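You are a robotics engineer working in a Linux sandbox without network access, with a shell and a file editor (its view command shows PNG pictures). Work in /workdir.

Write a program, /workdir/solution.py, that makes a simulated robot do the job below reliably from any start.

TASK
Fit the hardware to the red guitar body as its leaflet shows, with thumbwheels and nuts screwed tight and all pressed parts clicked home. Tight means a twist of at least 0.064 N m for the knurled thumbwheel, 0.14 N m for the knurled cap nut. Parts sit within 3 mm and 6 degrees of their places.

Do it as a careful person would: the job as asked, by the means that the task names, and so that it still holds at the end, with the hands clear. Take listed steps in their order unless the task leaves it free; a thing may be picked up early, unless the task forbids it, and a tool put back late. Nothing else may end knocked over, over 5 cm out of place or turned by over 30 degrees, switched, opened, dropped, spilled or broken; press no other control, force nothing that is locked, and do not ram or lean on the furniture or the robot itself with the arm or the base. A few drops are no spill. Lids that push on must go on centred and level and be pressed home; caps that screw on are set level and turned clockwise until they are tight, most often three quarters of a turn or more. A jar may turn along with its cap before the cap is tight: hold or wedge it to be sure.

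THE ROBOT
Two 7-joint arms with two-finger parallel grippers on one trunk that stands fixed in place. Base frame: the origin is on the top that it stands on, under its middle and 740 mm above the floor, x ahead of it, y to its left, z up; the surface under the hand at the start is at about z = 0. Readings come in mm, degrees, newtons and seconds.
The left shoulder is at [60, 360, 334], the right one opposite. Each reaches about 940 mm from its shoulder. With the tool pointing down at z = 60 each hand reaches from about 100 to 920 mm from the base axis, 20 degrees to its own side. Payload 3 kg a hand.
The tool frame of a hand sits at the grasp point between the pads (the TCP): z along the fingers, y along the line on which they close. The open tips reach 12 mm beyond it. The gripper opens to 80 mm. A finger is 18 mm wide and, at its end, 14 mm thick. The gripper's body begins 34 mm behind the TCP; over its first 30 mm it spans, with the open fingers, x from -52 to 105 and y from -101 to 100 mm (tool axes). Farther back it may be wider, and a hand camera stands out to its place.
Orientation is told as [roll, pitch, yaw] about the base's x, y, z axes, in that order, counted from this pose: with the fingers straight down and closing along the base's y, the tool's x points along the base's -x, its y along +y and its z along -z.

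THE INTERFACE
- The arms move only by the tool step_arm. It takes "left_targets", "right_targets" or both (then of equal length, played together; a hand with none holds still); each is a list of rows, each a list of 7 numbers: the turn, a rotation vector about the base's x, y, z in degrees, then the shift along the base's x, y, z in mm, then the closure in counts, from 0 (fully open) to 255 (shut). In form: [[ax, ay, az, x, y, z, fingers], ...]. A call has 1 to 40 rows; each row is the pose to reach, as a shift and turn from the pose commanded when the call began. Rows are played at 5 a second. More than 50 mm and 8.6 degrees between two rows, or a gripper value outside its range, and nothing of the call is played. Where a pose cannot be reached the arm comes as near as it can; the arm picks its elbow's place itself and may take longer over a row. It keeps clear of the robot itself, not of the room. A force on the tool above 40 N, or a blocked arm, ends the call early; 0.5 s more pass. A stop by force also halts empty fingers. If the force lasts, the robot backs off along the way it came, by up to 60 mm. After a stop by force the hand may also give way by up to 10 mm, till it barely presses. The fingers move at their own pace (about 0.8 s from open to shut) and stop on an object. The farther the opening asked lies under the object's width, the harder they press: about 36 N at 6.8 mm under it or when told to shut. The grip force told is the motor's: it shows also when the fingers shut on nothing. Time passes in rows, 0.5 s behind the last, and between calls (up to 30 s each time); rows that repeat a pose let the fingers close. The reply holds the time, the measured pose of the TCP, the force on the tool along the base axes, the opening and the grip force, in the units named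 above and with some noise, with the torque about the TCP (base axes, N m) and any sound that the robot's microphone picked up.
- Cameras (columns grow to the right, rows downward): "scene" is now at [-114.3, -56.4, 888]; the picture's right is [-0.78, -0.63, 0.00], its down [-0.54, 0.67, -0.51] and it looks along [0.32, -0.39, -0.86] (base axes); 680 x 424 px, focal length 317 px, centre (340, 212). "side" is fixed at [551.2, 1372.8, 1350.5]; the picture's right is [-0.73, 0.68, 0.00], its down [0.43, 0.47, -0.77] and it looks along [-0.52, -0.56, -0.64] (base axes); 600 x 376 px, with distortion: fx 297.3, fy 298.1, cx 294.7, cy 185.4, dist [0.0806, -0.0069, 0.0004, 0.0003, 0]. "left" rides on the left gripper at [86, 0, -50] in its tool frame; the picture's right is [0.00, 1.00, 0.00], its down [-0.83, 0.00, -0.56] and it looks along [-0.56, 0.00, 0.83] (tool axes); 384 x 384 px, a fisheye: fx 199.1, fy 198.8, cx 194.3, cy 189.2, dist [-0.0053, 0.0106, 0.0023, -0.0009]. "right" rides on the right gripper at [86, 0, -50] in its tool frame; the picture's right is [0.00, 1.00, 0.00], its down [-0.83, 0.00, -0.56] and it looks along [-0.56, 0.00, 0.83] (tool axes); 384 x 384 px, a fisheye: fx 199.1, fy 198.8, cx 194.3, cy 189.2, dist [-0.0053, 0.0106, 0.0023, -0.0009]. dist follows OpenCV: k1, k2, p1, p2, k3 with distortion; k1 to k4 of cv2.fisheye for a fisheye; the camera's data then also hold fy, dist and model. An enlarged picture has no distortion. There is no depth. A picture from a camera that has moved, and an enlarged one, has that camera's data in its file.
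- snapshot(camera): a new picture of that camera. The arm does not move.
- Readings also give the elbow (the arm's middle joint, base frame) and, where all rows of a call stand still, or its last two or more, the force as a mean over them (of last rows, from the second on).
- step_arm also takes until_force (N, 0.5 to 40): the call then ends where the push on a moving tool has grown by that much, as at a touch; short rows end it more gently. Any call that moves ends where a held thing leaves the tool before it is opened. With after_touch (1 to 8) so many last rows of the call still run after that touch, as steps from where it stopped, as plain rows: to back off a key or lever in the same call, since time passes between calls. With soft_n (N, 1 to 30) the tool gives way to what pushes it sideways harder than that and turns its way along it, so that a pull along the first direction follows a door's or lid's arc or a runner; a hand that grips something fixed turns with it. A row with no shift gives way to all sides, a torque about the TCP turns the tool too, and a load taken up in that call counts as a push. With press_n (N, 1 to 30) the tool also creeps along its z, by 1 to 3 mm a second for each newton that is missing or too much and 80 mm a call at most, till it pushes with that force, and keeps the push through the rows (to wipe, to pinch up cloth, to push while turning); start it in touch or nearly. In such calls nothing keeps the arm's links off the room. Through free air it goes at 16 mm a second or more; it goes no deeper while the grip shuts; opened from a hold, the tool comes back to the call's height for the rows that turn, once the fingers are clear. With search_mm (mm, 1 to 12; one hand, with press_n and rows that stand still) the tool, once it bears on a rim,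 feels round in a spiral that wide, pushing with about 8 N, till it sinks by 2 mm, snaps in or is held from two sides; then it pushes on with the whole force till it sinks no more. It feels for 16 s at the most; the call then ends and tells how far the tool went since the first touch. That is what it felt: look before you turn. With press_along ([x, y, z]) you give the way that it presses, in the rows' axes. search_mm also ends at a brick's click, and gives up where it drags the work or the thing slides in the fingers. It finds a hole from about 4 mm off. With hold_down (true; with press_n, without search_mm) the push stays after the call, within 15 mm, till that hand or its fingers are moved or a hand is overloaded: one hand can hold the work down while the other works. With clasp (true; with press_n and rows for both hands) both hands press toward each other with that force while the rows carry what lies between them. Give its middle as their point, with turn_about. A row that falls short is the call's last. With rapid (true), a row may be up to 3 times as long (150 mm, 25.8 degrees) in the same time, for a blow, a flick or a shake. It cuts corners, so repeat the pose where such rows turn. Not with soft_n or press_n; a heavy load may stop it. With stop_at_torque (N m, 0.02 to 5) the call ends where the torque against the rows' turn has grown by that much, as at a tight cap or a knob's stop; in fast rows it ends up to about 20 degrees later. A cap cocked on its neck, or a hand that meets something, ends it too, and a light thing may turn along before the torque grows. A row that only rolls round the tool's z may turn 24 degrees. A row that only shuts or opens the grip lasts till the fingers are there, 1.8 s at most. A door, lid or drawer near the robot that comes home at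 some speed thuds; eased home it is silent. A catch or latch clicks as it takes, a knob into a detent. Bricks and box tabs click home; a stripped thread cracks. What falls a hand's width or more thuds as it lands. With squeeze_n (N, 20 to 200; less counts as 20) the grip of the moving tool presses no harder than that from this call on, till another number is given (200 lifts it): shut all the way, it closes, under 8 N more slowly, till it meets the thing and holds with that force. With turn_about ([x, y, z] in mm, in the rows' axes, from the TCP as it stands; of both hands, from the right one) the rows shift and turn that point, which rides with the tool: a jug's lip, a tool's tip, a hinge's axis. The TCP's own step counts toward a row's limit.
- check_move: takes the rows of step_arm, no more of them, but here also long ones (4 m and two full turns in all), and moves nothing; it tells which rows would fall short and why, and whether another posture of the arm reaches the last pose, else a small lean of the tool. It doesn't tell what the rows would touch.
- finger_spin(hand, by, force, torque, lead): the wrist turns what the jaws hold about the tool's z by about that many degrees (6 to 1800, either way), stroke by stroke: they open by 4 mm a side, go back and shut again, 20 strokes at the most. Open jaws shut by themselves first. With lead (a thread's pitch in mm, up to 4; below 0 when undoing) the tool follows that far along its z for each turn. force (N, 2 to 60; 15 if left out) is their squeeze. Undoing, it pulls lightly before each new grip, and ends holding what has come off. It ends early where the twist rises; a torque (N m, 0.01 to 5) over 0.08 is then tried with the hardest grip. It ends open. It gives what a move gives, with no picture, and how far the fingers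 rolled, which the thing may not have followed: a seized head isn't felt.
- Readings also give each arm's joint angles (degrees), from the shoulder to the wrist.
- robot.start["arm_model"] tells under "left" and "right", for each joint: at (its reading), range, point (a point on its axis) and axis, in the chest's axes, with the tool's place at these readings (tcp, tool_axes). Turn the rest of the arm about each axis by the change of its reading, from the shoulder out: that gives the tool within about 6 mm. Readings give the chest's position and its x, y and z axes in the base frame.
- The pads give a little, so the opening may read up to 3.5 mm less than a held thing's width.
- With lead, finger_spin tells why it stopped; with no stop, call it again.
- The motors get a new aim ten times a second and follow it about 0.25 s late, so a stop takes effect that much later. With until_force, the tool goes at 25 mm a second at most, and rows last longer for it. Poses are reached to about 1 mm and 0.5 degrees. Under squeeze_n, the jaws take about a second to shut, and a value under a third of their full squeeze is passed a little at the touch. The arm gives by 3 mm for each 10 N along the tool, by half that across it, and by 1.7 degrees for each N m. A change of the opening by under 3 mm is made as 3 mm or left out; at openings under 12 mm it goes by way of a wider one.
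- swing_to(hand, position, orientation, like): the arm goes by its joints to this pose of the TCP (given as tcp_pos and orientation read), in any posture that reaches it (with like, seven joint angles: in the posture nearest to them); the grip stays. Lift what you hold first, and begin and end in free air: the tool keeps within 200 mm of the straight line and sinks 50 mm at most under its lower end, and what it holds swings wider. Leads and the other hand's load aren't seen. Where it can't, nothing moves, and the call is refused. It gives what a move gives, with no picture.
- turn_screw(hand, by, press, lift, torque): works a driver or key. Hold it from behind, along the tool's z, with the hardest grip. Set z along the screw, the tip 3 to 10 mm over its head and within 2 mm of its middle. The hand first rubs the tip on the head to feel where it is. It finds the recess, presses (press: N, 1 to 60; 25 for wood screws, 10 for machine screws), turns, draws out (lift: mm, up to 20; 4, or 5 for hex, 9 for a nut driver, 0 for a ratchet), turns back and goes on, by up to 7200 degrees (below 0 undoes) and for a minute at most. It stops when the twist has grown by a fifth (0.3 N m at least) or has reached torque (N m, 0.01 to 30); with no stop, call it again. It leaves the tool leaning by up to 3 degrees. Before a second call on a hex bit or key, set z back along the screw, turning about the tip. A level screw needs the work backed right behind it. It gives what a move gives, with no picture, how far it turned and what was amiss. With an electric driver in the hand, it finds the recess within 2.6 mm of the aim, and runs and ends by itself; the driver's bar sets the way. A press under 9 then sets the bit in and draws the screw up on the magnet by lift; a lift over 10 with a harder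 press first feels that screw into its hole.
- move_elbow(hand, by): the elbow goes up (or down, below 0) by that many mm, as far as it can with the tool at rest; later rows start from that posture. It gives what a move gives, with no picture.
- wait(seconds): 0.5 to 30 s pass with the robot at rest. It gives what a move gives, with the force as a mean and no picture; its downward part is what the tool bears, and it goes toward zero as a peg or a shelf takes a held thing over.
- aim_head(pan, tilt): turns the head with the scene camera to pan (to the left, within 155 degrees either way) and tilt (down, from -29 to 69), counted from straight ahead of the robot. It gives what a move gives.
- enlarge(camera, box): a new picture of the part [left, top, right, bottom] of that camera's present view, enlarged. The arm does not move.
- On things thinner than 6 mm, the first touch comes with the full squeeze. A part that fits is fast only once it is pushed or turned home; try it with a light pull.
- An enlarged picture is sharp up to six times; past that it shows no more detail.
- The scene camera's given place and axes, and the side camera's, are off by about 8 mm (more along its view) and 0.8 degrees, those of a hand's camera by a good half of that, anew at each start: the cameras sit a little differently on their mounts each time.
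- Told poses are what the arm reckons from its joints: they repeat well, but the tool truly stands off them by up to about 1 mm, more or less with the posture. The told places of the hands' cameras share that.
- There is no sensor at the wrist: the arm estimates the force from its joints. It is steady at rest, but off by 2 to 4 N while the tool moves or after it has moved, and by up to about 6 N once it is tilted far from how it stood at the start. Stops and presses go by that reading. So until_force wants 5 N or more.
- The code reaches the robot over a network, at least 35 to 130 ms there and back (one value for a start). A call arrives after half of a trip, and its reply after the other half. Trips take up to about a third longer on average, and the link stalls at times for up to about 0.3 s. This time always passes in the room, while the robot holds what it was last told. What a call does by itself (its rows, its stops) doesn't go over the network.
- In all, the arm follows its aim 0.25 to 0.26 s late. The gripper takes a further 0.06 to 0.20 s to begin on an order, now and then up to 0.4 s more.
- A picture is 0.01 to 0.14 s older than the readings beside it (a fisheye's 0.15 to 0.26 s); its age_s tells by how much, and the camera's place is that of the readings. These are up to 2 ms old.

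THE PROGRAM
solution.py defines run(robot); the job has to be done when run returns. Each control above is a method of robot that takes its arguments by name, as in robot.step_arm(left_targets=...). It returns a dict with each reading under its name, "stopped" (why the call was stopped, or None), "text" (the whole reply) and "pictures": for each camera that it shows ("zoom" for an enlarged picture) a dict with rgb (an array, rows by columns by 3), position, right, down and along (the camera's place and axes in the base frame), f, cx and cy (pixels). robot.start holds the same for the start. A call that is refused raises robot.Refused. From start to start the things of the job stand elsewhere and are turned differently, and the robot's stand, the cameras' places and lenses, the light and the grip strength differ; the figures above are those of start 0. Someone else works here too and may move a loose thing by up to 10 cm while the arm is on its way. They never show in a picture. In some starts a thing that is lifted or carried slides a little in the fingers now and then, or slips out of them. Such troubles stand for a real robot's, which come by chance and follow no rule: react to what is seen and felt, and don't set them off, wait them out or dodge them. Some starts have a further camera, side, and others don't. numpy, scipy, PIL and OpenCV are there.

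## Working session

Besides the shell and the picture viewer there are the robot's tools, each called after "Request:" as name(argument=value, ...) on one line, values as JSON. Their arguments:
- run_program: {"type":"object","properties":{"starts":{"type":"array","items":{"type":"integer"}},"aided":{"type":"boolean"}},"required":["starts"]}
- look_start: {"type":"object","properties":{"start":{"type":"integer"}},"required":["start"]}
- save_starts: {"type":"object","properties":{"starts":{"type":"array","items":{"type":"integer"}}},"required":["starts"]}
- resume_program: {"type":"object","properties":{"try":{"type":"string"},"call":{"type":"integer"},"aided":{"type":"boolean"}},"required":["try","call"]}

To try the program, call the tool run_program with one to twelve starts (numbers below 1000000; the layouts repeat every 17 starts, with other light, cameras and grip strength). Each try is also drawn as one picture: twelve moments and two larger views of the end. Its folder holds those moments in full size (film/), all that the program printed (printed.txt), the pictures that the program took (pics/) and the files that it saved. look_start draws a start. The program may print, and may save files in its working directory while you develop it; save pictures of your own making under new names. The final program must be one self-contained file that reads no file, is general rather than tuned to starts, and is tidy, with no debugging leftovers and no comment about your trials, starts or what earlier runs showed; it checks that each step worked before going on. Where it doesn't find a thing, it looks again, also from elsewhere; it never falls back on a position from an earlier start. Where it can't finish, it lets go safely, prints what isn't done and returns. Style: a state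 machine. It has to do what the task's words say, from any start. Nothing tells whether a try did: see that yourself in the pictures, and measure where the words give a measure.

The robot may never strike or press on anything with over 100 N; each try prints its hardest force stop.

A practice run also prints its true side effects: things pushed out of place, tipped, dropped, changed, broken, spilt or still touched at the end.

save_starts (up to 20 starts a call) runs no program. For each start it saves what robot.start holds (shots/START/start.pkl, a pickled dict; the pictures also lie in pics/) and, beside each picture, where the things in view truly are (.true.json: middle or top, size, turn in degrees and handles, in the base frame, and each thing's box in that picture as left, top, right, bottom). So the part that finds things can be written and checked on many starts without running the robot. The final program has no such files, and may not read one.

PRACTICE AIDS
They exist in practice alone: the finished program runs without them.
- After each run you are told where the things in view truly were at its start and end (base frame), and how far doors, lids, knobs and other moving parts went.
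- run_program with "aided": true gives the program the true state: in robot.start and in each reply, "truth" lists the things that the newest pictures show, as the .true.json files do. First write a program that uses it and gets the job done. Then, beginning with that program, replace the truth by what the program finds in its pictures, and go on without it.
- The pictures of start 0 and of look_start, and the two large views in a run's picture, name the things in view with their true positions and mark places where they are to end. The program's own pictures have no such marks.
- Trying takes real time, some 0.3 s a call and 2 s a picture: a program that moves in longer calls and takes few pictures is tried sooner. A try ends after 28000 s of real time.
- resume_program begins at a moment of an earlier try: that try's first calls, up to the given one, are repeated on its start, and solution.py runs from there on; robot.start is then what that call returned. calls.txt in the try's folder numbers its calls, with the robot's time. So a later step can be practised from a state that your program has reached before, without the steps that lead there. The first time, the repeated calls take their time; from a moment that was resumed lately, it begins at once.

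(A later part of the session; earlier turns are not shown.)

```bash
cd /workdir; cat src/60_grasp.py
```

```text
# ---------------------------------------------------------------------------------- choosing grasps

@dataclass
class Grasp:
    """A way to take a part, or with `push` a way to nudge it: the tool's pose in the part's frame, and its opening.

    A nudge meets the part's side or, as a `drag`, its crown; with an `arc` to follow, it rolls the part over.
    The arm and its posture are filled in once it is chosen.
    """
    grip: Grip
    tool: np.ndarray
    gap: float
    cost: float
    push: np.ndarray = None
    drag: bool = False
    arc: np.ndarray = None
    arm: Arm = None
    posture: np.ndarray = None


def way_out(room, tools):
    """The tool's shift for each mm that it rises: straight up, but near an arm's foot also outward, along the pads."""
    offsets = tools[..., None, :2, 3] - room.arm_feet
    distances = np.linalg.norm(offsets, axis=-1, keepdims=True)
    outward = (offsets / distances * (distances < 270)).sum(-2)
    along = unit(tools[..., :2, 0])
    slope = np.maximum(0.35, dot(outward, tools[..., :2, 2]) / tools[..., 2, 2])
    sideways = (slope * dot(outward, along))[..., None] * along
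    return np.concatenate([sideways, np.ones_like(sideways[..., :1])], -1)


def backed(room, tools, height):
    """Tool poses, drawn back on their way out by a height."""
    tools = tools.copy()
    tools[..., :3, 3] += np.asarray(height)[..., None] * way_out(room, tools)
    return tools


def way_in(arm, tools):
    """The poses from the end of a journey down to the tool's pose."""
    return [backed(arm.room, tools, np.maximum(arm.hover(tools) - tools[..., 2, 3], 42)), backed(arm.room, tools, 35), tools]


def crowding(clearance):
    return np.where(clearance > 0.5, 8, 60) * np.maximum(0, 6 - clearance) ** 2


def bite(grip, tool):
    """How far into the pads a grip's faces reach, for a tool pose in the grip's frame."""
    x, _, z = ((grip.face - tool[:3, 3]) @ tool[:3, :3]).T
    return np.minimum(9 - np.abs(x), 12 - z).max()


def make_grasp(grip, turn, x, tips, skew=0.0, pitch=0.0, aside=0.0):
    """The grasp at a grip with the hand turned, shifted along the faces, skewed and pitched.

    A hand that stands `aside` opens wider, and draws the part to its middle as it shuts.
    """
    height = tips + 4 * np.cos(np.radians(pitch)) + 9 * abs(np.sin(np.radians(pitch)))
    tool = pose(x, 0, height, yaw=skew, pitch=pitch) @ pose(z=8) @ FINGERS_DOWN
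    gap = np.clip((grip.width + 18 * abs(np.sin(np.radians(skew)))) / np.cos(np.radians(skew)) + 7, 14, 80)
    aside = np.clip(aside, gap / 2 - 40, 40 - gap / 2)
    cost = 2 * abs(x) + 0.08 * pitch ** 2 + 0.25 * skew ** 2 + 3 * abs(aside) + 25 * max(0, 5.5 - bite(grip, tool)) ** 2.5
    return Grasp(grip, grip.frame @ pose(yaw=turn) @ tool @ pose(y=aside), gap + 2 * abs(aside), cost)


def end_grasps(kind):
    """The grasps at one end of a long part that let the other end stick out beyond the fingers."""
    grip = kind.grips[0]
    return [replace(make_grasp(grip, turn, grip.length / 2 - 5, 1, pitch=pitch), cost=5 * (52 - pitch))
            for pitch in (52, 48, 44, 38) for turn in (0, 180)]


RAKES = (TAILPIECE, BRIDGE)
LONG_PARTS = (*RAKES, PANEL, RING)
FINGERTIP = box_skin(np.array((-9, 0, 12)), np.array((9, 14.5, 12)), 1.5)


def fingertips(opening):
    """Points on the fingertip that the opening's sign tells, or on both if the opening is small, and the fingers' gap."""
    if abs(opening) < 45:
        return FINGERTIP * (1, 2, 1) - (0, 14.5, 0), 0
    gap = min(abs(opening), 80)
    return (FINGERTIP + (0, gap / 2, 0)) * (1, np.sign(opening), 1), gap


def make_nudge(kind, tips, gap, drag, bearing, length, yaw, pitch, roll, x, y):
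    """A stroke that moves a part with the points `tips` of the hand.

    A drag meets the part's crown at x, y; a push comes x across the part's middle, at the height y.
    """
    tool, stroke = pose(yaw=yaw, pitch=pitch, roll=roll) @ FINGERS_DOWN, pose(yaw=bearing)
    tips = carry(tool, tips)
    shift = -np.r_[tips[tips[:, 2] < tips[:, 2].min() + 8, :2].mean(0), tips[:, 2].min()]
    if drag:
        shift += (x * (kind.crown.length / 2 + 8), y * (kind.crown.width / 2 + 8), 0)
        outside = np.maximum(kind.crown.distance(tips + shift) + 2, 0)
        nearest = np.argmin(100 * outside + tips[:, 2] + 0.01 * tips @ stroke[:3, 0])
        contact = tips[nearest] + shift
        shift[2] += kind.crown.top - contact[2]
        tipping = kind.body.distance(contact + 0.5 * kind.crown.top * stroke[:3, 0])
        cost = 60 + 150 * (not kind.symmetry) + 150 * outside[nearest] + 40 * max(0, tipping + 1) + 10 * contact[2]
    else:
        rim, normals = (points @ stroke[:2, :2] for points in kind.rim)
        back = np.flatnonzero(normals[:, 0] < -0.05)
        back = back[np.argsort(rim[back, 1])]
        shift += 12 * x * stroke[:3, 1] + (1.2 + abs(y) * (kind.body.top - 3.7)) * UP
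        along, across, height = ((tips + shift) @ stroke[:3, :3]).T
        across = across + np.array([[-2.5], [0], [2.5]])
        ahead = (along - np.interp(across, rim[back, 1], rim[back, 0]) - 100 * np.maximum(height - kind.body.top + 2.2, 0)
                 - 10 * np.maximum(np.abs(across) - 0.95 * rim[back[-1], 1], 0))
        met = across[range(3), ahead.argmax(1)]
        glance = np.maximum(np.abs(np.interp(met, rim[back, 1], normals[back, 1])), np.abs(met) / kind.radius).mean()
        length = min(length, 6 + 7 / (glance + 0.02)) + 3
        shift -= (max(ahead[1].max(), along.min()) + 3) * stroke[:3, 0]
        cost = 400 * glance ** 2 + 4 * height[ahead[1].argmax()] + 150 * max(0, height.min() - kind.body.top + 3)
    tool[:3, 3] = shift
    return Grasp(None, tool, gap, cost + 0.06 * (pitch ** 2 + roll ** 2), push=length * stroke[:3, 0], drag=drag)


def make_topple(form, side, turn):
    """The stroke with two fingertips that rolls a long part over, from its side or back toward its foot."""
    body = form.upright.body
    section = carry(form.lie, box_skin((0, -body.width / 2, body.foot), np.array((0, body.width / 2, body.top)), 0.5))
    corners, tips = carry(form.lie, form.shape.shape.corners), section[:, 2].max() - 3.5
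    section = section[section[:, 2] >= tips]
    contact = section[np.argmin(side * section[:, 1] + 0.01 * section[:, 2])] * (0, 1, 1)
    start, arc = contact - (0, 3 * side, 0), [contact]
    for _ in range(int(min(lean(form.lie) - 20, 75) / 5)):
        pivot = pose(*corners[np.argmin(corners[:, 2] - 0.05 * side * corners[:, 1])])
        roll = pivot @ pose(roll=-5 * side) @ inverse(pivot)
        corners, arc = carry(roll, corners), arc + [carry(roll, arc[-1])]
    tool = pose(0, start[1] - 9 * side, tips + 12, yaw=90 + turn) @ FINGERS_DOWN
    return Grasp(None, tool, 58, 0, push=(arc[-1] - start) * (1, 1, 0), arc=np.array(arc) - start)


PITCHES = np.arange(-70, 71, 2)
DOWNWARD = np.array([-(pose(pitch=pitch) @ FINGERS_DOWN)[2, :3] for pitch in PITCHES])   # in the tool frame


@cache
def hand_depths():
    """How far the hand reaches below the TCP at each of those pitches."""
    return (np.vstack(hand_skin()) @ DOWNWARD.T).max(0)


def righting(form, grip, held):
    """The least lean with which a held, tipped part can be set down, and the hand's pitch for that; None if it is no gain."""
    part = held @ form.lie
    leans = np.degrees(np.arccos(np.clip(-DOWNWARD @ part[:3, 2], -1, 1)))
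    depths = (carry(part, form.shape.shape.corners) @ DOWNWARD.T).max(0)
    leans[(depths < hand_depths() + 1.5) | (leans > 45) & (not grip.pivot)] = np.inf
    best = np.argmin(leans + 0.4 * np.maximum(np.abs(PITCHES) - 52, 0))
    return (leans[best], PITCHES[best]) if leans[best] < lean(form.lie) else (lean(form.lie), None)


def cheapest(arm, options, tries=60, rolling=False):
    """Of (cost, tool pose, item) options, the one that the arm does best: its whole cost, posture and item."""
    best, tried = (np.inf, None, None), []
    for cost, tool, item in sorted(options, key=lambda option: option[0]):
        if cost + 40 > best[0] or len(tried) > tries:
            break
        if any(np.abs(tool - other)[:3, :3].max() < 0.06 and apart(tool, other) < 5 for other in tried):
            continue
        posture, effort = arm.plan(*way_in(arm, tool), rolling=rolling)
        tried.append(tool)
        if cost + effort < best[0]:
            best = cost + effort, posture, item
    return best


class Approach:
    """Finds the best way to get at a part among its surroundings."""

    def __init__(self, arms, room, part, random):
        self.arms, self.room, self.part, self.random = arms, room, part, random
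        self.relief = Relief(room, part.pose[:3, 3], part)

    def best_of(self, arm, grasps, surcharge=0):
        options = [(grasp.cost, self.part.pose @ grasp.tool, grasp) for grasp in grasps if grasp.cost < 1200]
        cost, posture, grasp = cheapest(arm, options)
        return replace(grasp or Grasp(None, None, 0, 0), cost=cost + surcharge, arm=arm, posture=posture)

    def to_fit(self):
        """The best grasp for fitting the part; its cost is infinite if there is none."""
        return self.best_of(self.arms[0], self.square(self.arms[0]))

    def to_move(self):
        """The best grasp for getting the part to a better place."""
        best = self.to_fit()
        for surcharge, arm in zip((0, 100), self.arms):
            if best.cost > surcharge + 150:
                best = min(best, self.best_of(arm, self.slanted(arm), surcharge), key=lambda grasp: grasp.cost)
        return best

    def to_topple(self):
        """The best stroke for rolling a long part toward its foot, if it cannot be turned over in the hand."""
        form, best = self.part.kind, Grasp(None, None, 0, np.inf)
        if form.upright in LONG_PARTS and lean(form.lie) > 45 and abs(form.lie[2, 0]) < 0.2:
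            strokes = [make_topple(form, side, turn) for side in (1, -1) for turn in (0, 180) if side * form.lie[2, 1] > -0.1]
            tools, gaps = self.part.pose @ np.array([stroke.tool for stroke in strokes]), np.full(len(strokes), 58)
            for surcharge, arm in zip((0, 100), self.arms):
                for stroke, cost in zip(strokes, self.hardship(arm, tools, gaps, None)):
                    landing = carry(self.part.pose @ pose(*1.2 * stroke.push, 0), at_height(form.rim[0], 2))
                    stroke.cost = cost + crowding(self.relief.distance(landing).min()) + 300 * (self.part.pose[2, 3] > 3)
                best = min(best, self.best_of(arm, strokes, surcharge), key=lambda grasp: grasp.cost)
        return best

    def to_nudge(self, best):
        """The best stroke of the fingertips, unless the grasp `best` is better."""
        for surcharge, arm in zip((300, 400), self.arms):
            if best.cost > surcharge + 150:
                nudges = [nudge for drag in {False, bool(self.part.kind.crown)} for nudge in self.nudges(arm, fingertips, drag)]
                best = min(best, self.best_of(arm, nudges, surcharge), key=lambda grasp: grasp.cost)
        return best

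    def to_wield(self):
        """The best grasp for using the part as a rake."""
        return self.best_of(self.arms[0], self.weigh(self.arms[0], end_grasps(self.part.kind), self.part))

    def to_rake(self, rake, held):
        """The best stroke with the far end of a held part."""
        skin = carry(held, rake.kind.skin(1.5, 7))
        end = skin[skin[:, 2] > skin[:, 2].max() - 22]
        return self.best_of(self.arms[0], self.nudges(self.arms[0], lambda _: (end, rake.kind.body.width), False))

    def is_within_grasp(self):
        """Whether the right hand, once it is empty, will get round the part with ease."""
        arm = self.arms[0].emptied()
        return self.best_of(arm, self.slanted(arm)).cost < 280

    def elbow_room(self, tool, gap):
        """The shortest shift that frees the held part and the fingers from what they touch, or lie under."""
        rim = carry(self.part.pose, at_height(self.part.kind.body.outline()[0], self.part.kind.body.top))
        shifts = ground_grid((0, 0), 8, 2, 0).reshape(-1, 3)
        free = np.minimum(self.relief.distance(rim + shifts[:, None]).min(1),
                          self.relief.clearance(np.array([pose(*shift) for shift in shifts]) @ tool, gap))
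        return shifts[np.argmax(np.minimum(free, 2) - 0.2 * np.linalg.norm(shifts, axis=1))]

    def hardship(self, arm, tools, gaps, part):
        """What tool poses cost for passing things narrowly, for being out of reach and for having been tried in vain."""
        hover, near, _ = way_in(arm, tools)
        clearance = self.relief.clearance(tools, gaps, part, arm.load)
        slanted = (np.linalg.norm(near[:, :2, 3] - tools[:, :2, 3], axis=1) > 1) & (clearance > 0)
        if slanted.any():
            passing = self.relief.clearance((tools + 0.7 * (near - tools))[slanted], gaps[slanted], load=arm.load)
            clearance[slanted] = np.minimum(clearance[slanted], passing)
        cost = crowding(clearance) + crowding(np.minimum(arm.kinematics.reach(tools), arm.kinematics.reach(hover)) + 3)
        for place, tried in self.room.tried:
            if apart(place, self.part.pose) < 4:
                cost += 200 * np.exp(-np.square(tools - tried)[:, :3, :3].sum((1, 2)) / 0.1)
        return cost

    def weigh(self, arm, grasps, part):
        """Adds to each grasp's cost what its surroundings make it cost, also by hiding the part from the camera."""
        if not grasps:
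            return []
        tools = part.pose @ np.array([grasp.tool for grasp in grasps])
        gaps, widths = np.array([(grasp.gap, grasp.grip.width) for grasp in grasps]).T
        top = carry(part.pose, part.kind.body.top * UP)
        eyes = (backed(self.room, tools, 40) @ CAMERA)[:, None, :3, 3]
        blind = self.relief.distance(top + np.arange(10, 90, 8)[:, None] * unit(eyes - top)).min(1) < 0
        costs = self.hardship(arm, tools, gaps, part) + crowding(self.relief.finger_clearance(tools, widths) + 4)
        for grasp, cost in zip(grasps, costs + 70 * blind):
            grasp.cost += cost
        return grasps

    def square(self, arm):
        """The grasps that serve to fit the part."""
        kind, lowest = self.part.kind, 0.9 - self.part.pose[2, 3]
        grasps = [replace(make_grasp(grip, turn, x, max(grip.tips, lowest)), cost=2 * abs(x))
                  for grip in kind.grips if grip.tips is not None
                  for turn in range(0, 360, 180 if kind.symmetry else 10) for x in {0, grip.near, -grip.near}]
        return self.weigh(arm, grasps, self.part)

    def breed(self, first, spread, make, brood=250):
        """Draws values about the first ones, then again and again about the best; keeps one for each way of the hand."""
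        means, best = first, {}
        for narrowing in (1, *np.geomspace(0.5, 0.02, 11)):
            values = means + narrowing * spread * self.random.normal(size=means.shape)
            for row, grasp in zip(values, make(values)):
                way = tuple(np.round(grasp.tool[:2, :3] * (0, 3, 6)).ravel())
                if way not in best or grasp.cost < best[way][0].cost:
                    best[way] = grasp, row
            ranked = sorted(best.values(), key=lambda entry: entry[0].cost)
            means = np.resize([row for _, row in ranked[:int(8 + 60 * narrowing)]], (brood, len(spread)))
        return [grasp for grasp, _ in ranked]

    def slanted(self, arm):
        """Grasps for a tight place, or for a part that has to be turned back up."""
        kind = self.part.kind
        grips = [grip for grip in kind.grips if abs(grip.frame[2, 1]) < 0.45]
        if not grips:
            return []

        def make(index, turn, x, rise, skew, pitch, aside):
            grip = grips[int(index)]
            tips = grip.foot + 1 + np.clip(rise, 0, 1) * (grip.top - grip.foot - 3)
            skew = np.clip(skew, -40, 40) * min(1, grip.length / grip.width) * (kind is kind.upright)
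            grasp = make_grasp(grip, turn, x * (grip.length + 14), tips, skew, np.clip(pitch, -56, 56),
                               aside - np.clip(aside, -10, 10))
            if kind is not kind.upright and kind.upright not in LONG_PARTS:
                grasp.cost += 6 * (max(righting(kind, grip, inverse(grasp.tool))[0], 8) - max(lean(kind.lie) - 75, 8))
            return grasp

        first = np.array([(k % len(grips), 180 * self.random.integers(2), 0, 0.3, 0, 0, 0) for k in range(1000)])
        spread = np.array([0, 120 * (not kind.symmetry), 0.3, 0.4, 18, 25, 20])
        return self.breed(first, spread, lambda values: self.weigh(arm, [make(*row) for row in values], self.part))

    @cached_property
    def way_to_go(self):
        """A plan that tells how far the part has to slide from each cell till it lies in the open."""
        centre, room = self.part.pose[:3, 3], self.room
        grid = ground_grid(centre, 300, 3, centre[2] + 1)
        free = Relief(room, centre, self.part, cell=1).distance(grid, floor=False) - self.part.kind.body.width / 2
        in_the_open = (free > 35) & (room.distance(grid + 60 * UP) > 90) & (room.from_feet(grid) > 130)
        step = np.float32(np.where(free > -3, 3 + np.clip(6 - free, 0, 6), 300))
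        far = np.float32(~in_the_open) * 1e4
        for _ in range(140):
            straight, diagonal = (cv2.erode(far, cv2.getStructuringElement(shape, (3, 3)))
                                  for shape in (cv2.MORPH_CROSS, cv2.MORPH_RECT))
            far = np.minimum(far, np.minimum(straight + step, diagonal + 1.41 * step))
        return far

    def nudges(self, arm, tips, drag):
        """Strokes along a free way that bring the part nearer to the open. `tips` gives what makes them, for an opening."""
        part, kind = self.part, self.part.kind
        rim = carry(part.pose, at_height(kind.body.outline(4)[0], 2))
        touching = min(self.relief.distance(rim).min(), 2)

        def make(values):
            values = np.clip(values, (-90, -np.inf, 6, -np.inf, -45, -30, -1.2, -1), (90, np.inf, 90, np.inf, 45, 30, 1.2, 1))
            nudges = [make_nudge(kind, *tips(row[0]), drag, *row[1:]) for row in values]
            tools, gaps = part.pose @ np.array([nudge.tool for nudge in nudges]), np.array([nudge.gap for nudge in nudges])
            strokes = np.array([nudge.push for nudge in nudges]) @ part.pose[:3, :3].T
            slides = strokes - 3 * unit(strokes) * (not drag)
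            gains = self.way_to_go[100, 100] - pick(self.way_to_go, 100 + slides[:, 1::-1] / 3)[:, 0]
            free = self.relief.distance(rim + slides[:, None] * np.linspace(0.1, 1, 7)[:, None, None, None]).min((0, 2))
            costs = (np.array([nudge.cost for nudge in nudges]) + 3000 / np.maximum(gains, 2) + 10 * np.maximum(0, 2 - gains)
                     + 100 * np.maximum(0, touching - 0.7 - free))
            worst = self.hardship(arm, tools, gaps, part)
            for share in (1, 0.5, 0.25, 0.75):
                hopeful = costs + worst < 2500
                if hopeful.any():
                    moved = tools[hopeful]
                    moved[:, :3, 3] += share * strokes[hopeful]
                    worst[hopeful] = np.maximum(worst[hopeful], self.hardship(arm, moved, gaps[hopeful], None))
            for nudge, cost in zip(nudges, costs + worst):
                nudge.cost = cost
            return nudges

        return self.breed(np.tile((0, 0, 25, 0, 0, 0, 0, 0), (3000, 1)), np.array([60, 120, 25, 120, 18, 9, 0.5, 0.5]), make, 500)


def choose_spot(arm, taker, room, part, held, gap, uses, random):
    """A roomy place on the mat for a held part: the arm's posture above it and the part's pose there, or None for both.

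    Each of the `uses` is a choice of grasps; the arm `taker` will be able to make one of each there.
    """
    centre = carry(room.guitar, np.array([0.0, 60, -GUITAR_TOP]))
    relief, body = Relief(room, centre, part, cell=2), part.kind.body

    def room_around(points):
        return np.minimum(relief.distance(points, floor=False), room.distance(points + 150 * UP) - 40)

    def ease_of(spots, grasp):
        tools = spots @ grasp.tool
        return np.minimum(relief.clearance(tools, gap), taker.kinematics.reach(tools))

    def serves(spot):
        return all(any(ease_of(spot[None], grasp) > 2 and taker.plan(*way_in(taker, spot @ grasp.tool))[1] < 250
                       for grasp in use) for use in uses)

    middles = ground_grid(centre, (330, 420), 20, 1).reshape(-1, 3)
    middles = middles[room_around(middles) > body.width / 2 + 12]
    spots = np.array([pose(x, y, yaw=yaw) for x, y, _ in middles for yaw in range(0, 360, 30)])
    middles, around = spots[:, :3, 3], room_around(carry(spots, at_height(body.outline(15)[0], 1))).min(1)
    costs = 3 * np.maximum(0, [75 - around, np.abs(np.linalg.norm(middles[:, :2] - taker.foot, axis=1) - 520) - 190,
                               110 - middles[:, 0], 200 - room.from_feet(middles)]).sum(0)
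    costs += 0.08 * np.linalg.norm(middles - part.pose[:3, 3], axis=1) + 30 * random.random(len(costs))
    order = np.argsort(costs)
    order = order[(around[order] > 12) & (arm.kinematics.reach(spots[order] @ inverse(held)) > 5)][:1500]
    for batch in np.array_split(order, 15) if len(order) > 15 else ():
        free = np.min([relief.clearance(spots[batch] @ inverse(held), gap)]
                      + [np.max([ease_of(spots[batch], grasp) for grasp in use], 0) for use in uses], 0)
        ranked = sorted(zip((costs[batch] + crowding(free - 4))[free > 2], batch[free > 2]))[:25]
        options = ((cost, spots[k] @ inverse(held), spots[k]) for cost, k in ranked if serves(spots[k]))
        _, posture, spot = cheapest(arm, list(itertools.islice(options, 8)))
        if spot is not None:
            return posture, spot
    return None, None
```

```bash
cd /workdir; sed -n 1,340p src/70_job.py
```

```text
# ---------------------------------------------------------------------------------- the job

State = Enum("State", "START FIND_GUITAR SURVEY SIGHT SEEK INSPECT CHOOSE PLAN LOCATE NUDGE PICK RAKE SET_DOWN CARRY INSERT "
                      "SNAP RELEASE SCREW PRESS CHECK RECOVER FINISH DONE")


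class Job:
    """The state machine. Each state is the method of its name and returns the next state.

    The right arm fits each part from a square grasp. A part that lies too awkwardly for that is a chore:
    either arm first moves it into the open. Where the fingers do not get round it, it is raked out with the
    end of a long part, or nudged out with the fingertips.
    """

    PATIENCE = 40        # strikes that one seat may cost
    COMFORTABLE = 350    # the highest cost of a grasp with which a part is fitted

    def __init__(self, robot):
        self.room, self.seats = Room(), leaflet()
        self.arms = self.right, self.left = Arm(robot, "right", self.room), Arm(robot, "left", self.room)
        self.right.other, self.left.other = self.left, self.right
        self.arm = self.right
        self.random = np.random.default_rng(0)
        self.chores = []             # the last one is done first
        self.strikes = self.surveys = 0
        self.part = self.grasp = None
        self.stuck = None            # the part that is to be raked out with this one
        self.held = None             # the part's pose in the tool frame, while it is in the hand
        self.righted = False         # whether it lay tipped when it was taken
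        self.misfit = False          # whether something has gone wrong since
        self.first_sight = None      # that pose as the hand's camera saw it after the grip, and how sure that was
        self.place = None            # the seat's pose as the part is turned to go in, in the guitar's frame
        self.guitar = None           # the guitar's pose as it was last seen from close above the seat
        self.inserted = False        # whether the part has been let go in its seat
        self.fast = False            # whether it has been felt to be home or tight
        self.reworks = 0             # how often it has been pressed or screwed since

    @property
    def seat(self):
        """The first seat of the leaflet that is still empty."""
        return next((seat for seat in self.seats if not seat.done), None)

    @property
    def wanted(self):
        return Counter(seat.kind for seat in self.seats if not seat.done)

    def run(self):
        state = State.START
        while state is not State.DONE:
            try:
                following = getattr(self, state.name.lower())()
            except Setback as setback:
                print(f"{state.name}{f' ({self.part.kind.name})' if self.part else ''}: {setback}")
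                self.strikes += 1
                following = State.DONE if state is State.FINISH else State.RECOVER
            state = State.FINISH if self.strikes > self.PATIENCE and following is not State.DONE else following

    # -- finding things

    def start(self):
        """Takes the left hand up and out of the way."""
        T = self.left.tool
        T[0, 3], T[2, 3] = min(T[0, 3], 400), 420
        self.left.move(T)
        self.left.park()
        self.right.rest = np.array(Arm.PARKED["right"], float)
        return State.FIND_GUITAR

    def find_guitar(self):
        for x, y, z in ((400, -300, 380), (380, -80, 420), (340, -420, 450), (400, 150, 420)):
            if self.arm.go(pose(x, y, z, pitch=24) @ FINGERS_DOWN):
                view = self.arm.look((x - 20, y, GUITAR_TOP), 450)
                rough = spot_guitar(view)
                if rough is not None:
                    self.room.guitar, _, _ = fit_guitar([view], GUITAR_CAVITIES, rough, self.arm.error)
                    self.calibrate(self.arm, [view])
                    return State.SURVEY
        raise Setback("the guitar is not in sight")

    def survey(self):
        """Looks over the whole bench for the parts that are still to be fitted, each time from other places."""
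        room, self.part = self.room, None
        self.take_up(self.right)
        self.arm.set_gap(80)
        shift = ((0, 0, 0), (-60, 80, 0), (45, 130, 0))[self.surveys % 3]
        views = [self.arm.look(point, 140) for point in self.viewpoints() + shift if self.arm.face(point, 380)]
        centre, half = carry(room.guitar, np.array([-35.0, 110, 0])), (400, 565)
        sightings = find_parts(views, room, centre, half, self.wanted)
        fitted = [part for part in room.parts if part.fitted]
        known = [replace(part, score=0) for part in room.loose]
        room.parts = fitted + sift(sightings + known, self.wanted, fitted)
        missing = self.wanted - Counter(part.kind.upright for part in room.loose)
        for kind in missing if self.surveys else ():
            self.part = self.part or self.find_lost(kind, views, centre, half, {0, kind.rest, GUITAR_TOP}, 0.1)
        room.clutter = find_clutter(views, room, centre, half)
        self.chores = [part for kind in reversed(self.wanted) for part in room.loose
                       if part.kind.upright is kind and self.will_be_awkward(part)]
        self.surveys += 1
        if self.part:
            room.parts.append(self.part)
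        return State.INSPECT if self.part else State.CHOOSE

    def sight(self):
        """Looks at the part from close above."""
        place = self.part.pose[:3, 3]
        self.arm.set_gap(80)
        if self.arm.face(place, 240):
            view = self.arm.look(place, self.part.kind.radius + 50)
            if self.find_again(self.part, [view], 45, [place[2]]):
                self.part.sighted = True
                return State.CHOOSE
        return State.SEEK

    def seek(self):
        """Looks from several sides round the place where the part was. It may have fallen over, or onto something."""
        part, former, views = self.part, self.part.pose[:3, 3], []
        self.take_up(self.right)
        self.arm.set_gap(80)
        points = [former, *sorted(self.viewpoints(), key=lambda point: abs(np.linalg.norm((point - former)[:2]) - 120))[:4]]
        for number, point in enumerate(points):
            if self.arm.face(point, 380):
                views.append(self.arm.look((point + former) / 2, 170))
            if number in (1, 2, 4) and views:
                floors = (0, 7, 14, 22, 37, GUITAR_TOP, 57, 64) if number > 1 else {0, part.kind.upright.rest, GUITAR_TOP}
                found = self.find_lost(part.kind.upright, views, former[:2], 190, floors, 0.06 * number - 0.12)
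                if found:
                    part.kind, part.pose = found.kind, found.pose
                    return State.INSPECT
        self.room.parts.remove(part)
        self.strikes += 3
        return State.SURVEY

    def inspect(self):
        """Looks at the part from close above and from three sides, to tell for sure that it is there and how it lies."""
        part, views = self.part, []
        self.take_up(self.right)
        self.arm.set_gap(80)
        middle = carry(part.pose, part.kind.height / 2 * UP)
        for toward in (UP, *((part.pose @ pose(yaw=yaw, pitch=35))[:3, 2] for yaw in (90, 0, -90))):
            if self.arm.face(middle, 230, toward=unit(toward * (1, 1, 0) + abs(toward[2]) * UP)):
                views.append(self.arm.look(middle, part.kind.upright.radius + 45))
        found = study(views, self.room, part, self.random) if views else part
        if merit(found, [other for other in self.room.parts if other is not part]) < -0.08 - 0.005 * self.strikes:
            self.room.decoys.append(replace(part))
            self.strikes += 1
            return State.SEEK
        part.kind, part.pose, part.sighted = found.kind, found.pose, True
        if self.lies_in_seat():
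            self.chores = [chore for chore in self.chores if chore is not part]
            self.guitar, self.inserted, self.fast, self.reworks = self.room.guitar, True, False, 0
            return State.SCREW if self.seat.torque else State.PRESS
        if part.kind is not part.kind.upright:
            print(f"The {part.kind.name} lies tipped by {lean(part.kind.lie):.0f} degrees.")
        if part not in self.chores and (part.kind is not part.kind.upright or part.pose[2, 3] > part.kind.rest + 1):
            self.chores.append(part)
        return State.CHOOSE

    # -- choosing what to do

    def choose(self):
        """Takes on the next chore, or else the part for the next seat that is easiest to get."""
        self.chores = [part for part in self.chores if part.tries <= 10]
        self.part, self.stuck = self.chores[-1] if self.chores else None, None
        if self.part:
            return State.PLAN if self.part.sighted else State.SIGHT
        if not self.seat:
            return State.FINISH
        options = [(Approach(self.arms, self.room, part, self.random).to_fit(), part)
                   for part in self.room.loose if part.kind.upright is self.seat.kind]
        if not options:
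            print(f"The {self.seat.kind.name} has not been found.")
            self.strikes += 7
            return State.SURVEY
        self.grasp, self.part = min(options, key=lambda option: (option[0].cost, option[1].tries))
        if self.grasp.cost < self.COMFORTABLE + 20 * self.strikes:
            return State.LOCATE
        self.part.tries = min(self.part.tries, 5)
        self.chores.append(self.part)
        self.strikes += 3
        return State.CHOOSE

    def plan(self):
        """Finds a way to move an awkward part. If there is none, its nearest neighbour has to go first."""
        part = self.part
        part.tries += 1
        approach = Approach(self.arms, self.room, part, self.random)
        self.grasp = approach.to_topple()
        if self.grasp.cost < 400:
            return State.LOCATE
        self.grasp = min(self.grasp, approach.to_move(), key=lambda grasp: grasp.cost - 300 * (grasp.arc is None))
        rakes = [other for other in self.room.loose if other.kind in RAKES and other not in self.chores and other.tries < 4]
        if self.grasp.cost > 450 and rakes and part.tries % 3:
            self.grasp, self.part = min(((Approach(self.arms, self.room, rake, self.random).to_wield(), rake) for rake in rakes),
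                                        key=lambda option: option[0].cost + 200 * (option[1].kind is BRIDGE))
            self.chores.append(self.part)
            if self.grasp.cost > self.COMFORTABLE:
                part.tries -= 1
                return State.CHOOSE
            self.stuck = part
            return State.LOCATE
        self.grasp = approach.to_nudge(self.grasp)
        if np.isfinite(self.grasp.cost):
            return State.LOCATE
        gaps = {other: other.kind.body.distance(carry(inverse(other.pose) @ part.pose, part.kind.probes)).min()
                for other in self.room.loose if not other.tries and other not in self.chores}
        if min(gaps.values(), default=np.inf) < 80:
            self.chores.append(min(gaps, key=gaps.get))
        else:
            part.tries += 3
        return State.CHOOSE

    def locate(self):
        """Goes above the part and finds exactly where it lies."""
        arm, part = self.grasp.arm, self.part
        self.room.tried.append((part.pose, part.pose @ self.grasp.tool))
        self.take_up(arm)
        arm.travel(self.grasp.posture)
        arm.set_gap(self.grasp.gap)
        arm.way = way_out(self.room, part.pose @ self.grasp.tool)
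        views = self.look_closer([])
        arm.glide(backed(self.room, part.pose @ self.grasp.tool, 35))
        self.look_closer(views)
        part.sighted = False
        return State.PICK if self.grasp.push is None else State.NUDGE

    # -- moving parts

    def nudge(self):
        """Pushes or drags the part out of its corner with the fingertips, or rolls it over."""
        self.stroke(self.part, self.grasp, 3 * self.grasp.drag)
        return State.SIGHT if self.grasp.arc is None else State.INSPECT

    def pick(self):
        arm, part, grasp = self.arm, self.part, self.grasp
        short = self.reach_down(part.pose @ grasp.tool)
        if short > 2 and not (self.chores and bite(grasp.grip, inverse(part.pose @ grasp.grip.frame) @ arm.tool) > 2.5):
            raise Setback("the hand did not get down to it")
        arm.set_gap(0)
        if not self.is_holding():
            raise Setback(f"the fingers shut to {arm.read('finger_gap')} mm")
        self.held, self.misfit = gripped(part, grasp.grip, arm.tool), False
        aside = Approach(self.arms, self.room, part, self.random).elbow_room(arm.tool, grasp.grip.width)
        self.righted = part.kind is not part.kind.upright
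        if self.righted:
            self.turn_up()
        self.first_sight = self.see_held(self.held)
        if aside.any():
            arm.move(pose(*aside) @ arm.tool, pace=3, until_force=12)
        arm.load = carry(self.held, part.kind.skin(8))
        arm.rise()
        return State.RAKE if self.stuck else State.SET_DOWN if self.chores else State.CARRY

    def rake(self):
        """Pushes the stuck part toward the open with the far end of the held one, till the fingers can get at it."""
        arm, part = self.arm, self.stuck
        for _ in range(9):
            place = part.pose[:3, 3]
            if not (arm.face(place, 250, pitch=0) and self.follow_slide()
                    and self.find_again(part, [arm.look(place, part.kind.radius + 50)], 45, [place[2]])):
                break
            approach = Approach(self.arms, self.room, part, self.random)
            if approach.is_within_grasp():
                break
            stroke = approach.to_rake(self.part, self.held)
            if not np.isfinite(stroke.cost):
                break
            self.room.tried.append((part.pose, part.pose @ stroke.tool))
            arm.travel(stroke.posture)
            self.stroke(part, stroke, 1.5)
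        part.sighted = False
        return State.SET_DOWN

    def set_down(self):
        """Puts the part in a roomy place, from where it can be taken squarely."""
        arm, part, grip = self.arm, self.part, self.part.kind.upright.grips[0]
        gap = np.clip(self.grasp.grip.width + (20 if self.righted else 7), 14, 80)
        uses = [[make_grasp(grip, turn, 0, max(grip.tips, 1)) for turn in (0, 180)]]
        if part.kind in RAKES and len(self.chores) > 1:
            uses.append(end_grasps(part.kind)[2:4])
        for self.held, uses in ((self.held, uses), (self.held, uses[:1]), (inverse(self.grasp.tool), uses[:1])):
            posture, spot = choose_spot(arm, self.right.emptied(), self.room, part, self.held, gap, uses, self.random)
            if spot is not None:
                break
        else:
            posture, spot = self.grasp.posture, part.pose
        arm.travel(posture)
        self.follow_slide()
        tool = spot @ inverse(self.held)
        arm.glide(raised(tool, 35))
        if not arm.move(raised(tool, 6), pace=5, until_force=8):
            arm.move(raised(tool, -1.5), pace=1.5, until_force=8)
        if arm.tool[2, 3] > tool[2, 3] + 5 and not self.misfit:
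            self.room.clutter.append(carry(spot, at_height(part.kind.rim[0], 30)))
            raise Setback("something lies where it was to go")
        self.let_go(gap)
        part.pose = spot
        self.chores = [chore for chore in self.chores if chore is not part]
        arm.rise()
        return State.INSPECT if self.righted or self.misfit else State.CHOOSE

    def carry(self):
        """Brings the part above its seat, turned so that the hand has the most room there."""
        arm, seat = self.arm, self.seat
        places = seat.pose @ offsets(yaw=seat.kind.turns(15))
        tools = self.room.guitar @ raised(places, seat.catch) @ inverse(self.held)
        posture, best = self.best_at_seat(tools, self.grasp.grip.width + 4)
        if posture is None or lean(tools[0] @ FINGERS_DOWN) > 8:
            self.chores.append(self.part)
            self.strikes += 3
            raise Setback("it cannot be fitted as it lies in the fingers")
        arm.travel(posture)
        self.place = places[best]
        self.guitar = self.room.guitar
        return State.INSERT

    # -- fitting parts

    def insert(self):
        """Lines the part up by eye and lowers it till it rests."""
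        arm, seat = self.arm, self.seat
        arm.ease(raised(self.seated_tool(), seat.entry + 12), within=0.6)
        if not self.follow_slide():
            raise Setback("it has shifted in the fingers")
        self.see_guitar()
        seated = self.seated_tool()
        arm.ease(raised(seated, seat.entry + 3), pace=10)
        arm.snapped = False
        tips = FINGERTIP + (0, self.grasp.grip.width / 2, 0)
        lowest = GUITAR_TOP + 0.7 - carry(seated, np.r_[tips, tips * (1, -1, 1)])[:, 2].min()
        arm.move(raised(seated, max(-3, lowest)), pace=1.5, until_force=9)
        highest = max(seat.catch, lowest) + min(2.5, (seat.entry - seat.catch) / 2)
        if self.height() > highest and self.is_holding() and not arm.snapped:
            arm.press(8, rows=5, search_mm=4)
        if not arm.snapped and (self.height() > highest or not self.is_holding()):
            raise Setback(f"it sticks {self.height():.1f} mm above its seat")
        return State.SNAP if seat.press and seat.kind is not RING and lowest < 0 else State.RELEASE

    def snap(self):
```

```bash
cd /workdir; sed -n 341,670p src/70_job.py
```

```text
        """Pushes the held part home."""
        for force in (12, 20, 27):
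            if not self.arm.snapped:
                self.arm.press(force)
        return State.RELEASE

    def release(self):
        seat = self.seat
        self.let_go(max(12.5, self.grasp.grip.width + (8 if seat.torque else 4)))
        self.part.pose, self.inserted, self.reworks = self.room.guitar @ self.place, True, 0
        self.fast = self.arm.snapped if seat.press else not seat.torque
        return State.CHECK if self.fast else State.SCREW if seat.torque else State.PRESS

    def screw(self):
        """Spins the wheel or nut down its thread till it is tight. One that has bound too high is first undone a turn."""
        arm, seat, grip = self.arm, self.seat, seat.kind.grips[0]
        axis = pose(*(self.guitar @ seat.pose)[:3, 3] + (grip.tips + 13.5) * UP)
        self.reworks += 1
        if arm.tool[2, 3] > axis[2, 3] + 20:
            arm.set_gap(grip.width + 8)
            self.come_above(axis, 30, 22)
        for way in [-1] * 4 * self.fast + [1] * 36:
            wind_up = np.clip(arm.joints[6] - Arm.WOUND_UP - Arm.STROKE * (way < 0), -170, 170)
            arm.ease(axis @ pose(yaw=heading(arm.tool @ FINGERS_DOWN) + wind_up) @ FINGERS_DOWN, pace=8, within=0.7)
            stopped = arm.call("finger_spin", hand=arm.side, by=way * Arm.STROKE, force=30, lead=0.8 * way,
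                               torque=seat.torque * (1 if way > 0 else 2))
            if arm.read("finger_gap") < grip.width + 6:
                arm.set_gap(grip.width + 8)
            self.fast = way > 0 and "twist" in (stopped or "")
            if self.fast:
                break
        return State.CHECK

    def press(self):
        """Feels for the part from above with the fingertips, and presses it home."""
        arm, seat = self.arm, self.seat
        x, y, yaw, gap = seat.press or (0, 0, 0, 0)
        self.reworks += 1
        arm.rise()
        arm.set_gap(gap)
        tool = self.come_above(self.guitar @ self.place @ pose(x, y, seat.kind.height + 12, yaw=yaw), 180 if gap else 30, 9)
        touched = arm.move(raised(tool, -4), pace=1.5, until_force=9)
        for force in (14, 22, 30) if seat.press and touched else ():
            if not arm.snapped:
                arm.press(force)
        arm.relax()
        low_enough = bool(touched) and arm.tool[2, 3] < tool[2, 3] + 2
        self.fast = arm.snapped or (low_enough and (not seat.press or self.reworks > 1))
        return State.CHECK

    def check(self):
        """Looks whether the part sits in its place. Where eye and touch disagree, it is worked on again."""
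        arm, seat, part, kind = self.arm, self.seat, self.part, self.seat.kind
        arm.rise(35)
        arm.set_gap(70)
        self.see_guitar()
        seated = self.guitar @ self.place
        view = arm.look(carry(seated, kind.height / 2 * UP), kind.radius + 14)
        shape = Assembly([(kind.shape, self.place)], [])
        T = best_pose([view], shape, self.guitar @ offsets(z=np.arange(-4, 8.1, 0.5)))
        T = fit_shape([view], shape, T, seated, (0.3, 0.3, 3, 1, 1, bool(kind.symmetry)))
        high, sure = (inverse(seated) @ T @ self.place)[2, 3], agreement(view, shape, T)
        astray = best_pose([view], kind.shape, raised(seated, seat.catch / 2) @ surroundings(bool(kind.symmetry)))
        arm.rise()
        if apart(astray, seated) > 4 and agreement(view, kind.shape, astray) > sure + 0.15:
            print(f"The {kind.name} lies beside its place.")
            part.pose, self.fast, self.reworks = astray, False, 3
        looks_home = sure > 0.4 and high < (0.7 * seat.catch if seat.torque else 3.5)
        if self.fast and (looks_home or self.reworks > 1):
            print(f"Step {seat.step}: the {kind.name} is fitted ({high:+.1f} mm, {sure:.2f}).")
            seat.done = part.fitted = True
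            self.inserted, self.strikes = False, 0
            return State.CHOOSE
        print(f"The {kind.name} is not home yet ({high:+.1f} mm, {sure:.2f}).")
        self.strikes += 1
        if self.reworks < 3:
            return State.SCREW if seat.torque else State.PRESS
        self.inserted = False
        self.chores.append(part)
        return State.CHOOSE

    # -- getting out of trouble

    def recover(self):
        """Gets the hand clear after a setback, and goes on from what it then holds."""
        arm, part = self.arm, self.part
        if not self.right.calibrated:
            return State.START
        if self.held is not None and self.is_holding():
            self.misfit = True
            arm.rise()
            return State.CARRY if self.strikes % 3 and not self.chores else State.SET_DOWN
        if self.held is not None:
            part.pose = pose(*arm.tool[:2, 3])
        self.let_go(max(self.grasp.gap if self.grasp else 0, arm.read("finger_gap")))
        arm.rise()
        if self.inserted:
            self.come_above(self.guitar @ self.place @ pose(z=part.kind.height + 12), 30, 35)
            return State.CHECK
        if not self.surveys or self.strikes % 6 == 0:
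            return State.SURVEY
        return State.SEEK if part else State.CHOOSE

    def finish(self):
        """Sets down what the hand still holds, takes the hand away and tells how things stand."""
        arm = self.arm
        undone = [seat.kind.name for seat in self.seats if not seat.done]
        print("Not done: " + ", ".join(undone) if undone else "All the hardware is fitted.")
        if self.held is not None:
            arm.move(raised(arm.tool, 10 - arm.tool[2, 3]), pace=3, until_force=8)
            self.let_go(self.grasp.gap)
        arm.rise()
        arm.park()
        return State.DONE

    # -- what the states share

    def take_up(self, arm):
        """Goes on with this arm, with the other one out of its way."""
        if arm is not self.arm:
            self.arm.park()
            self.arm = arm
        if not arm.calibrated:
            self.calibrate(arm, [])

    def calibrate(self, arm, views):
        """Finds the error of a hand's camera on the guitar; the first arm also fixes the guitar's pose."""
        guitar, known = self.room.guitar, arm.other.calibrated
        for x, y, z, yaw, pitch in ((0, 0, 220, 0, 10), (0, 30, 140, -80, 0), (0, -60, 140, 80, 0), (0, 0, 200, 150, 10),
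                                    (0, 0, 200, -150, 10), (0, 60, 110, 0, 0), (-20, -60, 110, 0, 0)):
            if arm.go(guitar @ pose(x, y, z, yaw=yaw, pitch=pitch) @ FINGERS_DOWN):
                views.append(arm.look(carry(guitar, np.array([-10.0, y, 0])), 0.8 * z))
        for yaw, distance in ((0, 200), (90, 300), (180, 220), (-90, 260), (45, 180), (-45, 340), (135, 240)):
            if len(views) < 5 and arm.face(carry(guitar, np.array([-30.0, 70, 0])), distance, [yaw]):
                views.append(arm.look(carry(guitar, np.array([-20.0, 40, 0])), 150))
        filled = [seat.pose[:3, 3] for seat in self.seats if seat.done]
        cavities = [cavity for cavity in GUITAR_CAVITIES if all(cavity.distance(point) > 0 for point in filled)]
        if len(views) < 2 or not cavities:
            raise Setback(f"the {arm.side} camera does not see enough of the guitar")
        guitar, error, share = fit_guitar(views, cavities, guitar, arm.error, known)
        if share < 0.5:
            raise Setback(f"the {arm.side} camera does not make out the guitar's cavities")
        self.room.guitar, arm.error, arm.calibrated = guitar, error, True

    def viewpoints(self):
        """Points of the bench round the guitar, row by row in a zigzag."""
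        columns = (290, 150, -10, -175, -330)
        points = np.array([(x, y, -GUITAR_TOP) for row, y in enumerate((-370, -220, -60, 100, 265, 440))
                           for x in columns[::1 if row % 2 else -1] if abs(x) > 100 or abs(y) > 150])
        points = carry(self.room.guitar, points)
        from_feet = np.linalg.norm(points[:, None, :2] - self.room.arm_feet, axis=2).min(1)
        return points[(self.room.distance(points + 100 * UP) > -15) & (from_feet > 100)]

    def find_again(self, part, views, half, floors):
        """Renews a part's pose from views of the square round it; False if they do not show it."""
        sightings = find_parts(views, self.room, part.pose[:2, 3], half, {part.kind: self.wanted[part.kind]}, floors)
        for sighting in sift(sightings, {part.kind: 1}, [other for other in self.room.parts if other is not part]):
            part.pose = sighting.pose
            return True
        return False

    def find_lost(self, kind, views, centre, half, floors, leniency):
        """The best sighting of a part of a kind, in any of its forms, that is none of the known parts; or None."""
        known = [other for other in self.room.parts if other is not self.part] + self.room.decoys
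        sightings = find_parts(views, self.room, centre, half, dict.fromkeys(kind.forms, 1), floors, max(leniency, 0))
        best = max(sightings, key=lambda sighting: merit(sighting, known), default=None)
        return best if best and merit(best, known) > -leniency else None

    def lies_in_seat(self):
        """Whether the part has come to lie in the seat that is next; if so, that becomes its place."""
        seat, part = self.seat, self.part
        if part.kind.upright is seat.kind and lean(part.kind.lie) < 8 and self.strikes % 5 < 4:
            for place in seat.pose @ offsets(yaw=seat.kind.turns(360)):
                off = inverse(self.room.guitar @ place) @ part.pose
                if np.hypot(*off[:2, 3]) < 2 and off[2, 3] < seat.catch + 2 and (abs(heading(off)) < 3 or not seat.kind.symmetry):
                    self.place, part.kind, part.pose = place, seat.kind, self.room.guitar @ place
                    return True
        return False

    def turn_up(self):
        """Counts the tipped part in the hand as being in the form in which it is to be set down: as upright as it can be."""
        part, former = self.part, self.part.kind
        _, pitch = righting(former, self.grasp.grip, self.held)
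        if pitch is not None:
            tool = pose(pitch=pitch) @ FINGERS_DOWN
            part.kind, level = form_of(former.upright, tool @ self.held @ former.lie)
            change = inverse(tool @ self.held) @ level
            part.pose, self.held, self.grasp.tool = part.pose @ change, self.held @ change, inverse(change) @ self.grasp.tool

    def look_closer(self, views):
        """Refines the part's pose with one more view, unless the part is hidden; returns the views that count."""
        part, kind = self.part, self.part.kind
        view = self.arm.look(carry(part.pose, kind.body.top * UP), kind.radius + 16)
        view = view if part.pose[2, 3] > OFF_THE_BENCH else view.without(self.room.guitar_outline)
        if view.shows(carry(part.pose, kind.probes)).mean() < 0.6:
            return views
        T = part.pose if views else best_pose([view], kind.shape, part.pose @ surroundings(bool(kind.symmetry)))
        T = fit_shape(views + [view], kind.shape, T, T, (2, 2, 0.7 * len(views), 0, 0, 3 * bool(kind.symmetry)))
        if agreement(view, kind.shape, T) > max(0.4, least_score(kind) - 0.12) - 0.1 * len(views):
            part.pose = raised(T, part.pose[2, 3] - T[2, 3])
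            return views + [view]
        if not part.sighted:
            raise Setback("it is not where it was")
        return views

    def will_be_awkward(self, part):
        """Whether a part stands on another one, or will have no square grasp when its turn comes."""
        earlier = list(itertools.takewhile(lambda seat: seat.kind is not part.kind, self.seats))
        then = copy.copy(self.room)
        then.parts = ([Part(seat.kind, then.guitar @ seat.pose) for seat in earlier]
                      + [other for other in then.loose if all(other.kind is not seat.kind for seat in earlier)])
        return (part.pose[2, 3] > part.kind.rest + 1 or part.kind is not part.kind.upright
                or Approach(self.arms, then, part, self.random).to_fit().cost > self.COMFORTABLE)

    def reach_down(self, tool):
        """Lowers the hand to a pose; returns by how much it falls short."""
        arm = self.arm
        arm.ease(backed(self.room, tool, 30), within=0.35)
        arm.move(tool, pace=10, until_force=10)
        arm.settle()
        return np.linalg.norm(arm.tool[:3, 3] - tool[:3, 3])

    def stroke(self, part, nudge, above):
        """Makes a nudge, beginning a little above its pose."""
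        arm, way = self.arm, pose(*part.pose[:3, :3] @ nudge.push)
        arm.way = way_out(self.room, part.pose @ nudge.tool)
        if self.reach_down(raised(part.pose @ nudge.tool, above)) > 2:
            raise Setback("the hand did not get down to it")
        start = arm.tool
        if nudge.drag:
            arm.move(raised(start, -5), pace=1.5, until_force=7)
            arm.play(arm.rows(arm.tool, 3) * 2 + arm.rows(way @ arm.tool, 3), press_n=5, press_along=[0, 0, -1])
        elif nudge.arc is not None:
            arm.play([[0, 0, 0, *shift, arm.closure] for shift in (nudge.arc @ part.pose[:3, :3].T).tolist()], until_force=12)
        else:
            arm.move(way @ start, pace=5, until_force=12)
            arm.move(pose(*-2 * unit(way[:3, 3])) @ arm.tool)
        part.pose = pose(*(arm.tool - start)[:2, 3]) @ part.pose
        arm.way = way_out(self.room, arm.tool)
        arm.rise()

    def come_above(self, spot, step, height):
        """Takes the empty hand to a height above a spot, turned by the best multiple of `step`; returns its pose there."""
        self.arm.rise()
        tools = spot @ offsets(yaw=range(0, 360, step)) @ FINGERS_DOWN
        posture, best = self.best_at_seat(tools, self.arm.read("finger_gap"))
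        if posture is None:
            raise Setback("the arm does not reach its seat")
        self.arm.travel(posture)
        self.arm.ease(raised(tools[best], height))
        return tools[best]

    def best_at_seat(self, tools, gap):
        """Which of a stack of tool poses has the most room and suits the arm: the posture above it, and its index."""
        costs = crowding(Relief(self.room, tools[0, :3, 3], self.part).clearance(raised(tools, 1), gap))
        options = [(cost, pose(2.5 * self.room.trespass(tool)) @ tool, k) for k, (cost, tool) in enumerate(zip(costs, tools))]
        return cheapest(self.arm, options, rolling=self.seat.torque > 0)[1:]

    def is_holding(self):
        width = self.grasp.grip.width
        return max(1.2, width - 5.5) < self.arm.read("finger_gap") < width + 2.5

    def see_held(self, held, least=-np.inf):
        """The part's pose in the hand as the camera sees it, and how sure that is. Below `least` it looks farther."""
        kind = self.part.kind
        view = self.arm.look(carry(self.arm.tool @ held, kind.height / 2 * UP), kind.radius + 6)
        pads = pose(*carry(view.tool, 6 * UP), yaw=heading(view.tool @ pose(yaw=90)) - 90)
        shifts = dict(x=np.arange(-3, 3.1), z=np.arange(-7, 1.1))
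        for slides in (offsets(x=[0]), offsets(**shifts), offsets(**shifts, pitch=range(-45, 46, 3))):
            T = best_pose([view], kind.shape, pads @ slides @ inverse(pads) @ view.tool @ held)
            T = fit_shape([view], kind.shape, T, pads, (0.5, 0.3, 1.5, 0.5, 4, bool(kind.symmetry)), (2, 1.2, 0.7, 0.4))
            if agreement(view, kind.shape, T) > least:
                break
        return inverse(view.tool) @ T, agreement(view, kind.shape, T)

    def follow_slide(self):
        """Takes account of how the part has slid in the fingers; False if the camera cannot tell."""
        if not self.is_holding():
            raise Setback("it has slipped out of the fingers")
        former, former_sure = self.first_sight
        sight, sure = self.see_held(former, 0.7 * former_sure)
        if sure < max(0.25, 0.5 * former_sure):
            return False
        slide = sight @ inverse(former)
        if np.linalg.norm(sight[:3, 3] - former[:3, 3]) > 0.8 or lean(slide) > 1.5:
            self.held, self.first_sight = slide @ self.held, (sight, sure)
        if lean(slide) > 8:
            raise Setback(f"it has turned by {lean(slide):.0f} degrees in the fingers")
        return True

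    def see_guitar(self):
        """Finds the guitar anew round the seat, as this posture's camera sees it."""
        guitar = self.room.guitar
        view = self.arm.look((guitar @ self.place)[:3, 3], 75)
        fitted = [(part.kind.shape, inverse(guitar) @ part.pose) for part in self.room.parts
                  if part.fitted or (part is self.part and self.inserted)]
        in_hand = [] if self.held is None else [(self.part.kind.shape, inverse(guitar) @ view.tool @ self.held)]
        scene = Assembly([(Shape(GUITAR_FIXTURES.blocks[:-4], GUITAR_CAVITIES), np.eye(4)), *fitted], in_hand)
        self.guitar = fit_shape([view], scene, guitar, guitar @ self.place, (1, 1, 0.7, 0.1, 0.1, 0.2))

    def seated_tool(self):
        """The tool's pose with the part seated. Too close to the arm's foot, it leans away by a degree for each mm."""
        seated = self.guitar @ self.place
        tool, pivot = seated @ inverse(self.held), pose(*(seated @ pose(*(self.seat.press or (0, 0))[:2]))[:3, 3])
        return pivot @ pose(pitch=self.room.trespass(tool)) @ inverse(pivot) @ tool

    def height(self):
        """How high the held part is above its seat."""
        return self.arm.tool[2, 3] - self.seated_tool()[2, 3]

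    def let_go(self, gap):
        self.arm.relax()
        self.arm.set_gap(gap)
        self.held, self.arm.load = None, np.zeros((0, 3))


def gripped(part, grip, tool):
    """A part's pose in the tool frame once the fingers have centred it and turned it along their pads."""
    held = inverse(tool) @ part.pose
    _, across, _, middle = (held @ grip.frame)[:3].T
    if not part.kind.symmetry:
        return pose(y=-middle[1]) @ held
    skew = np.cross(across, (0, np.sign(across[1]), 0))
    return twist((0, 0, 0, *np.degrees(np.arcsin(np.linalg.norm(skew))) * unit(skew))) @ pose(y=-middle @ across / across[1]) @ held


def run(robot):
    Job(robot).run()
```

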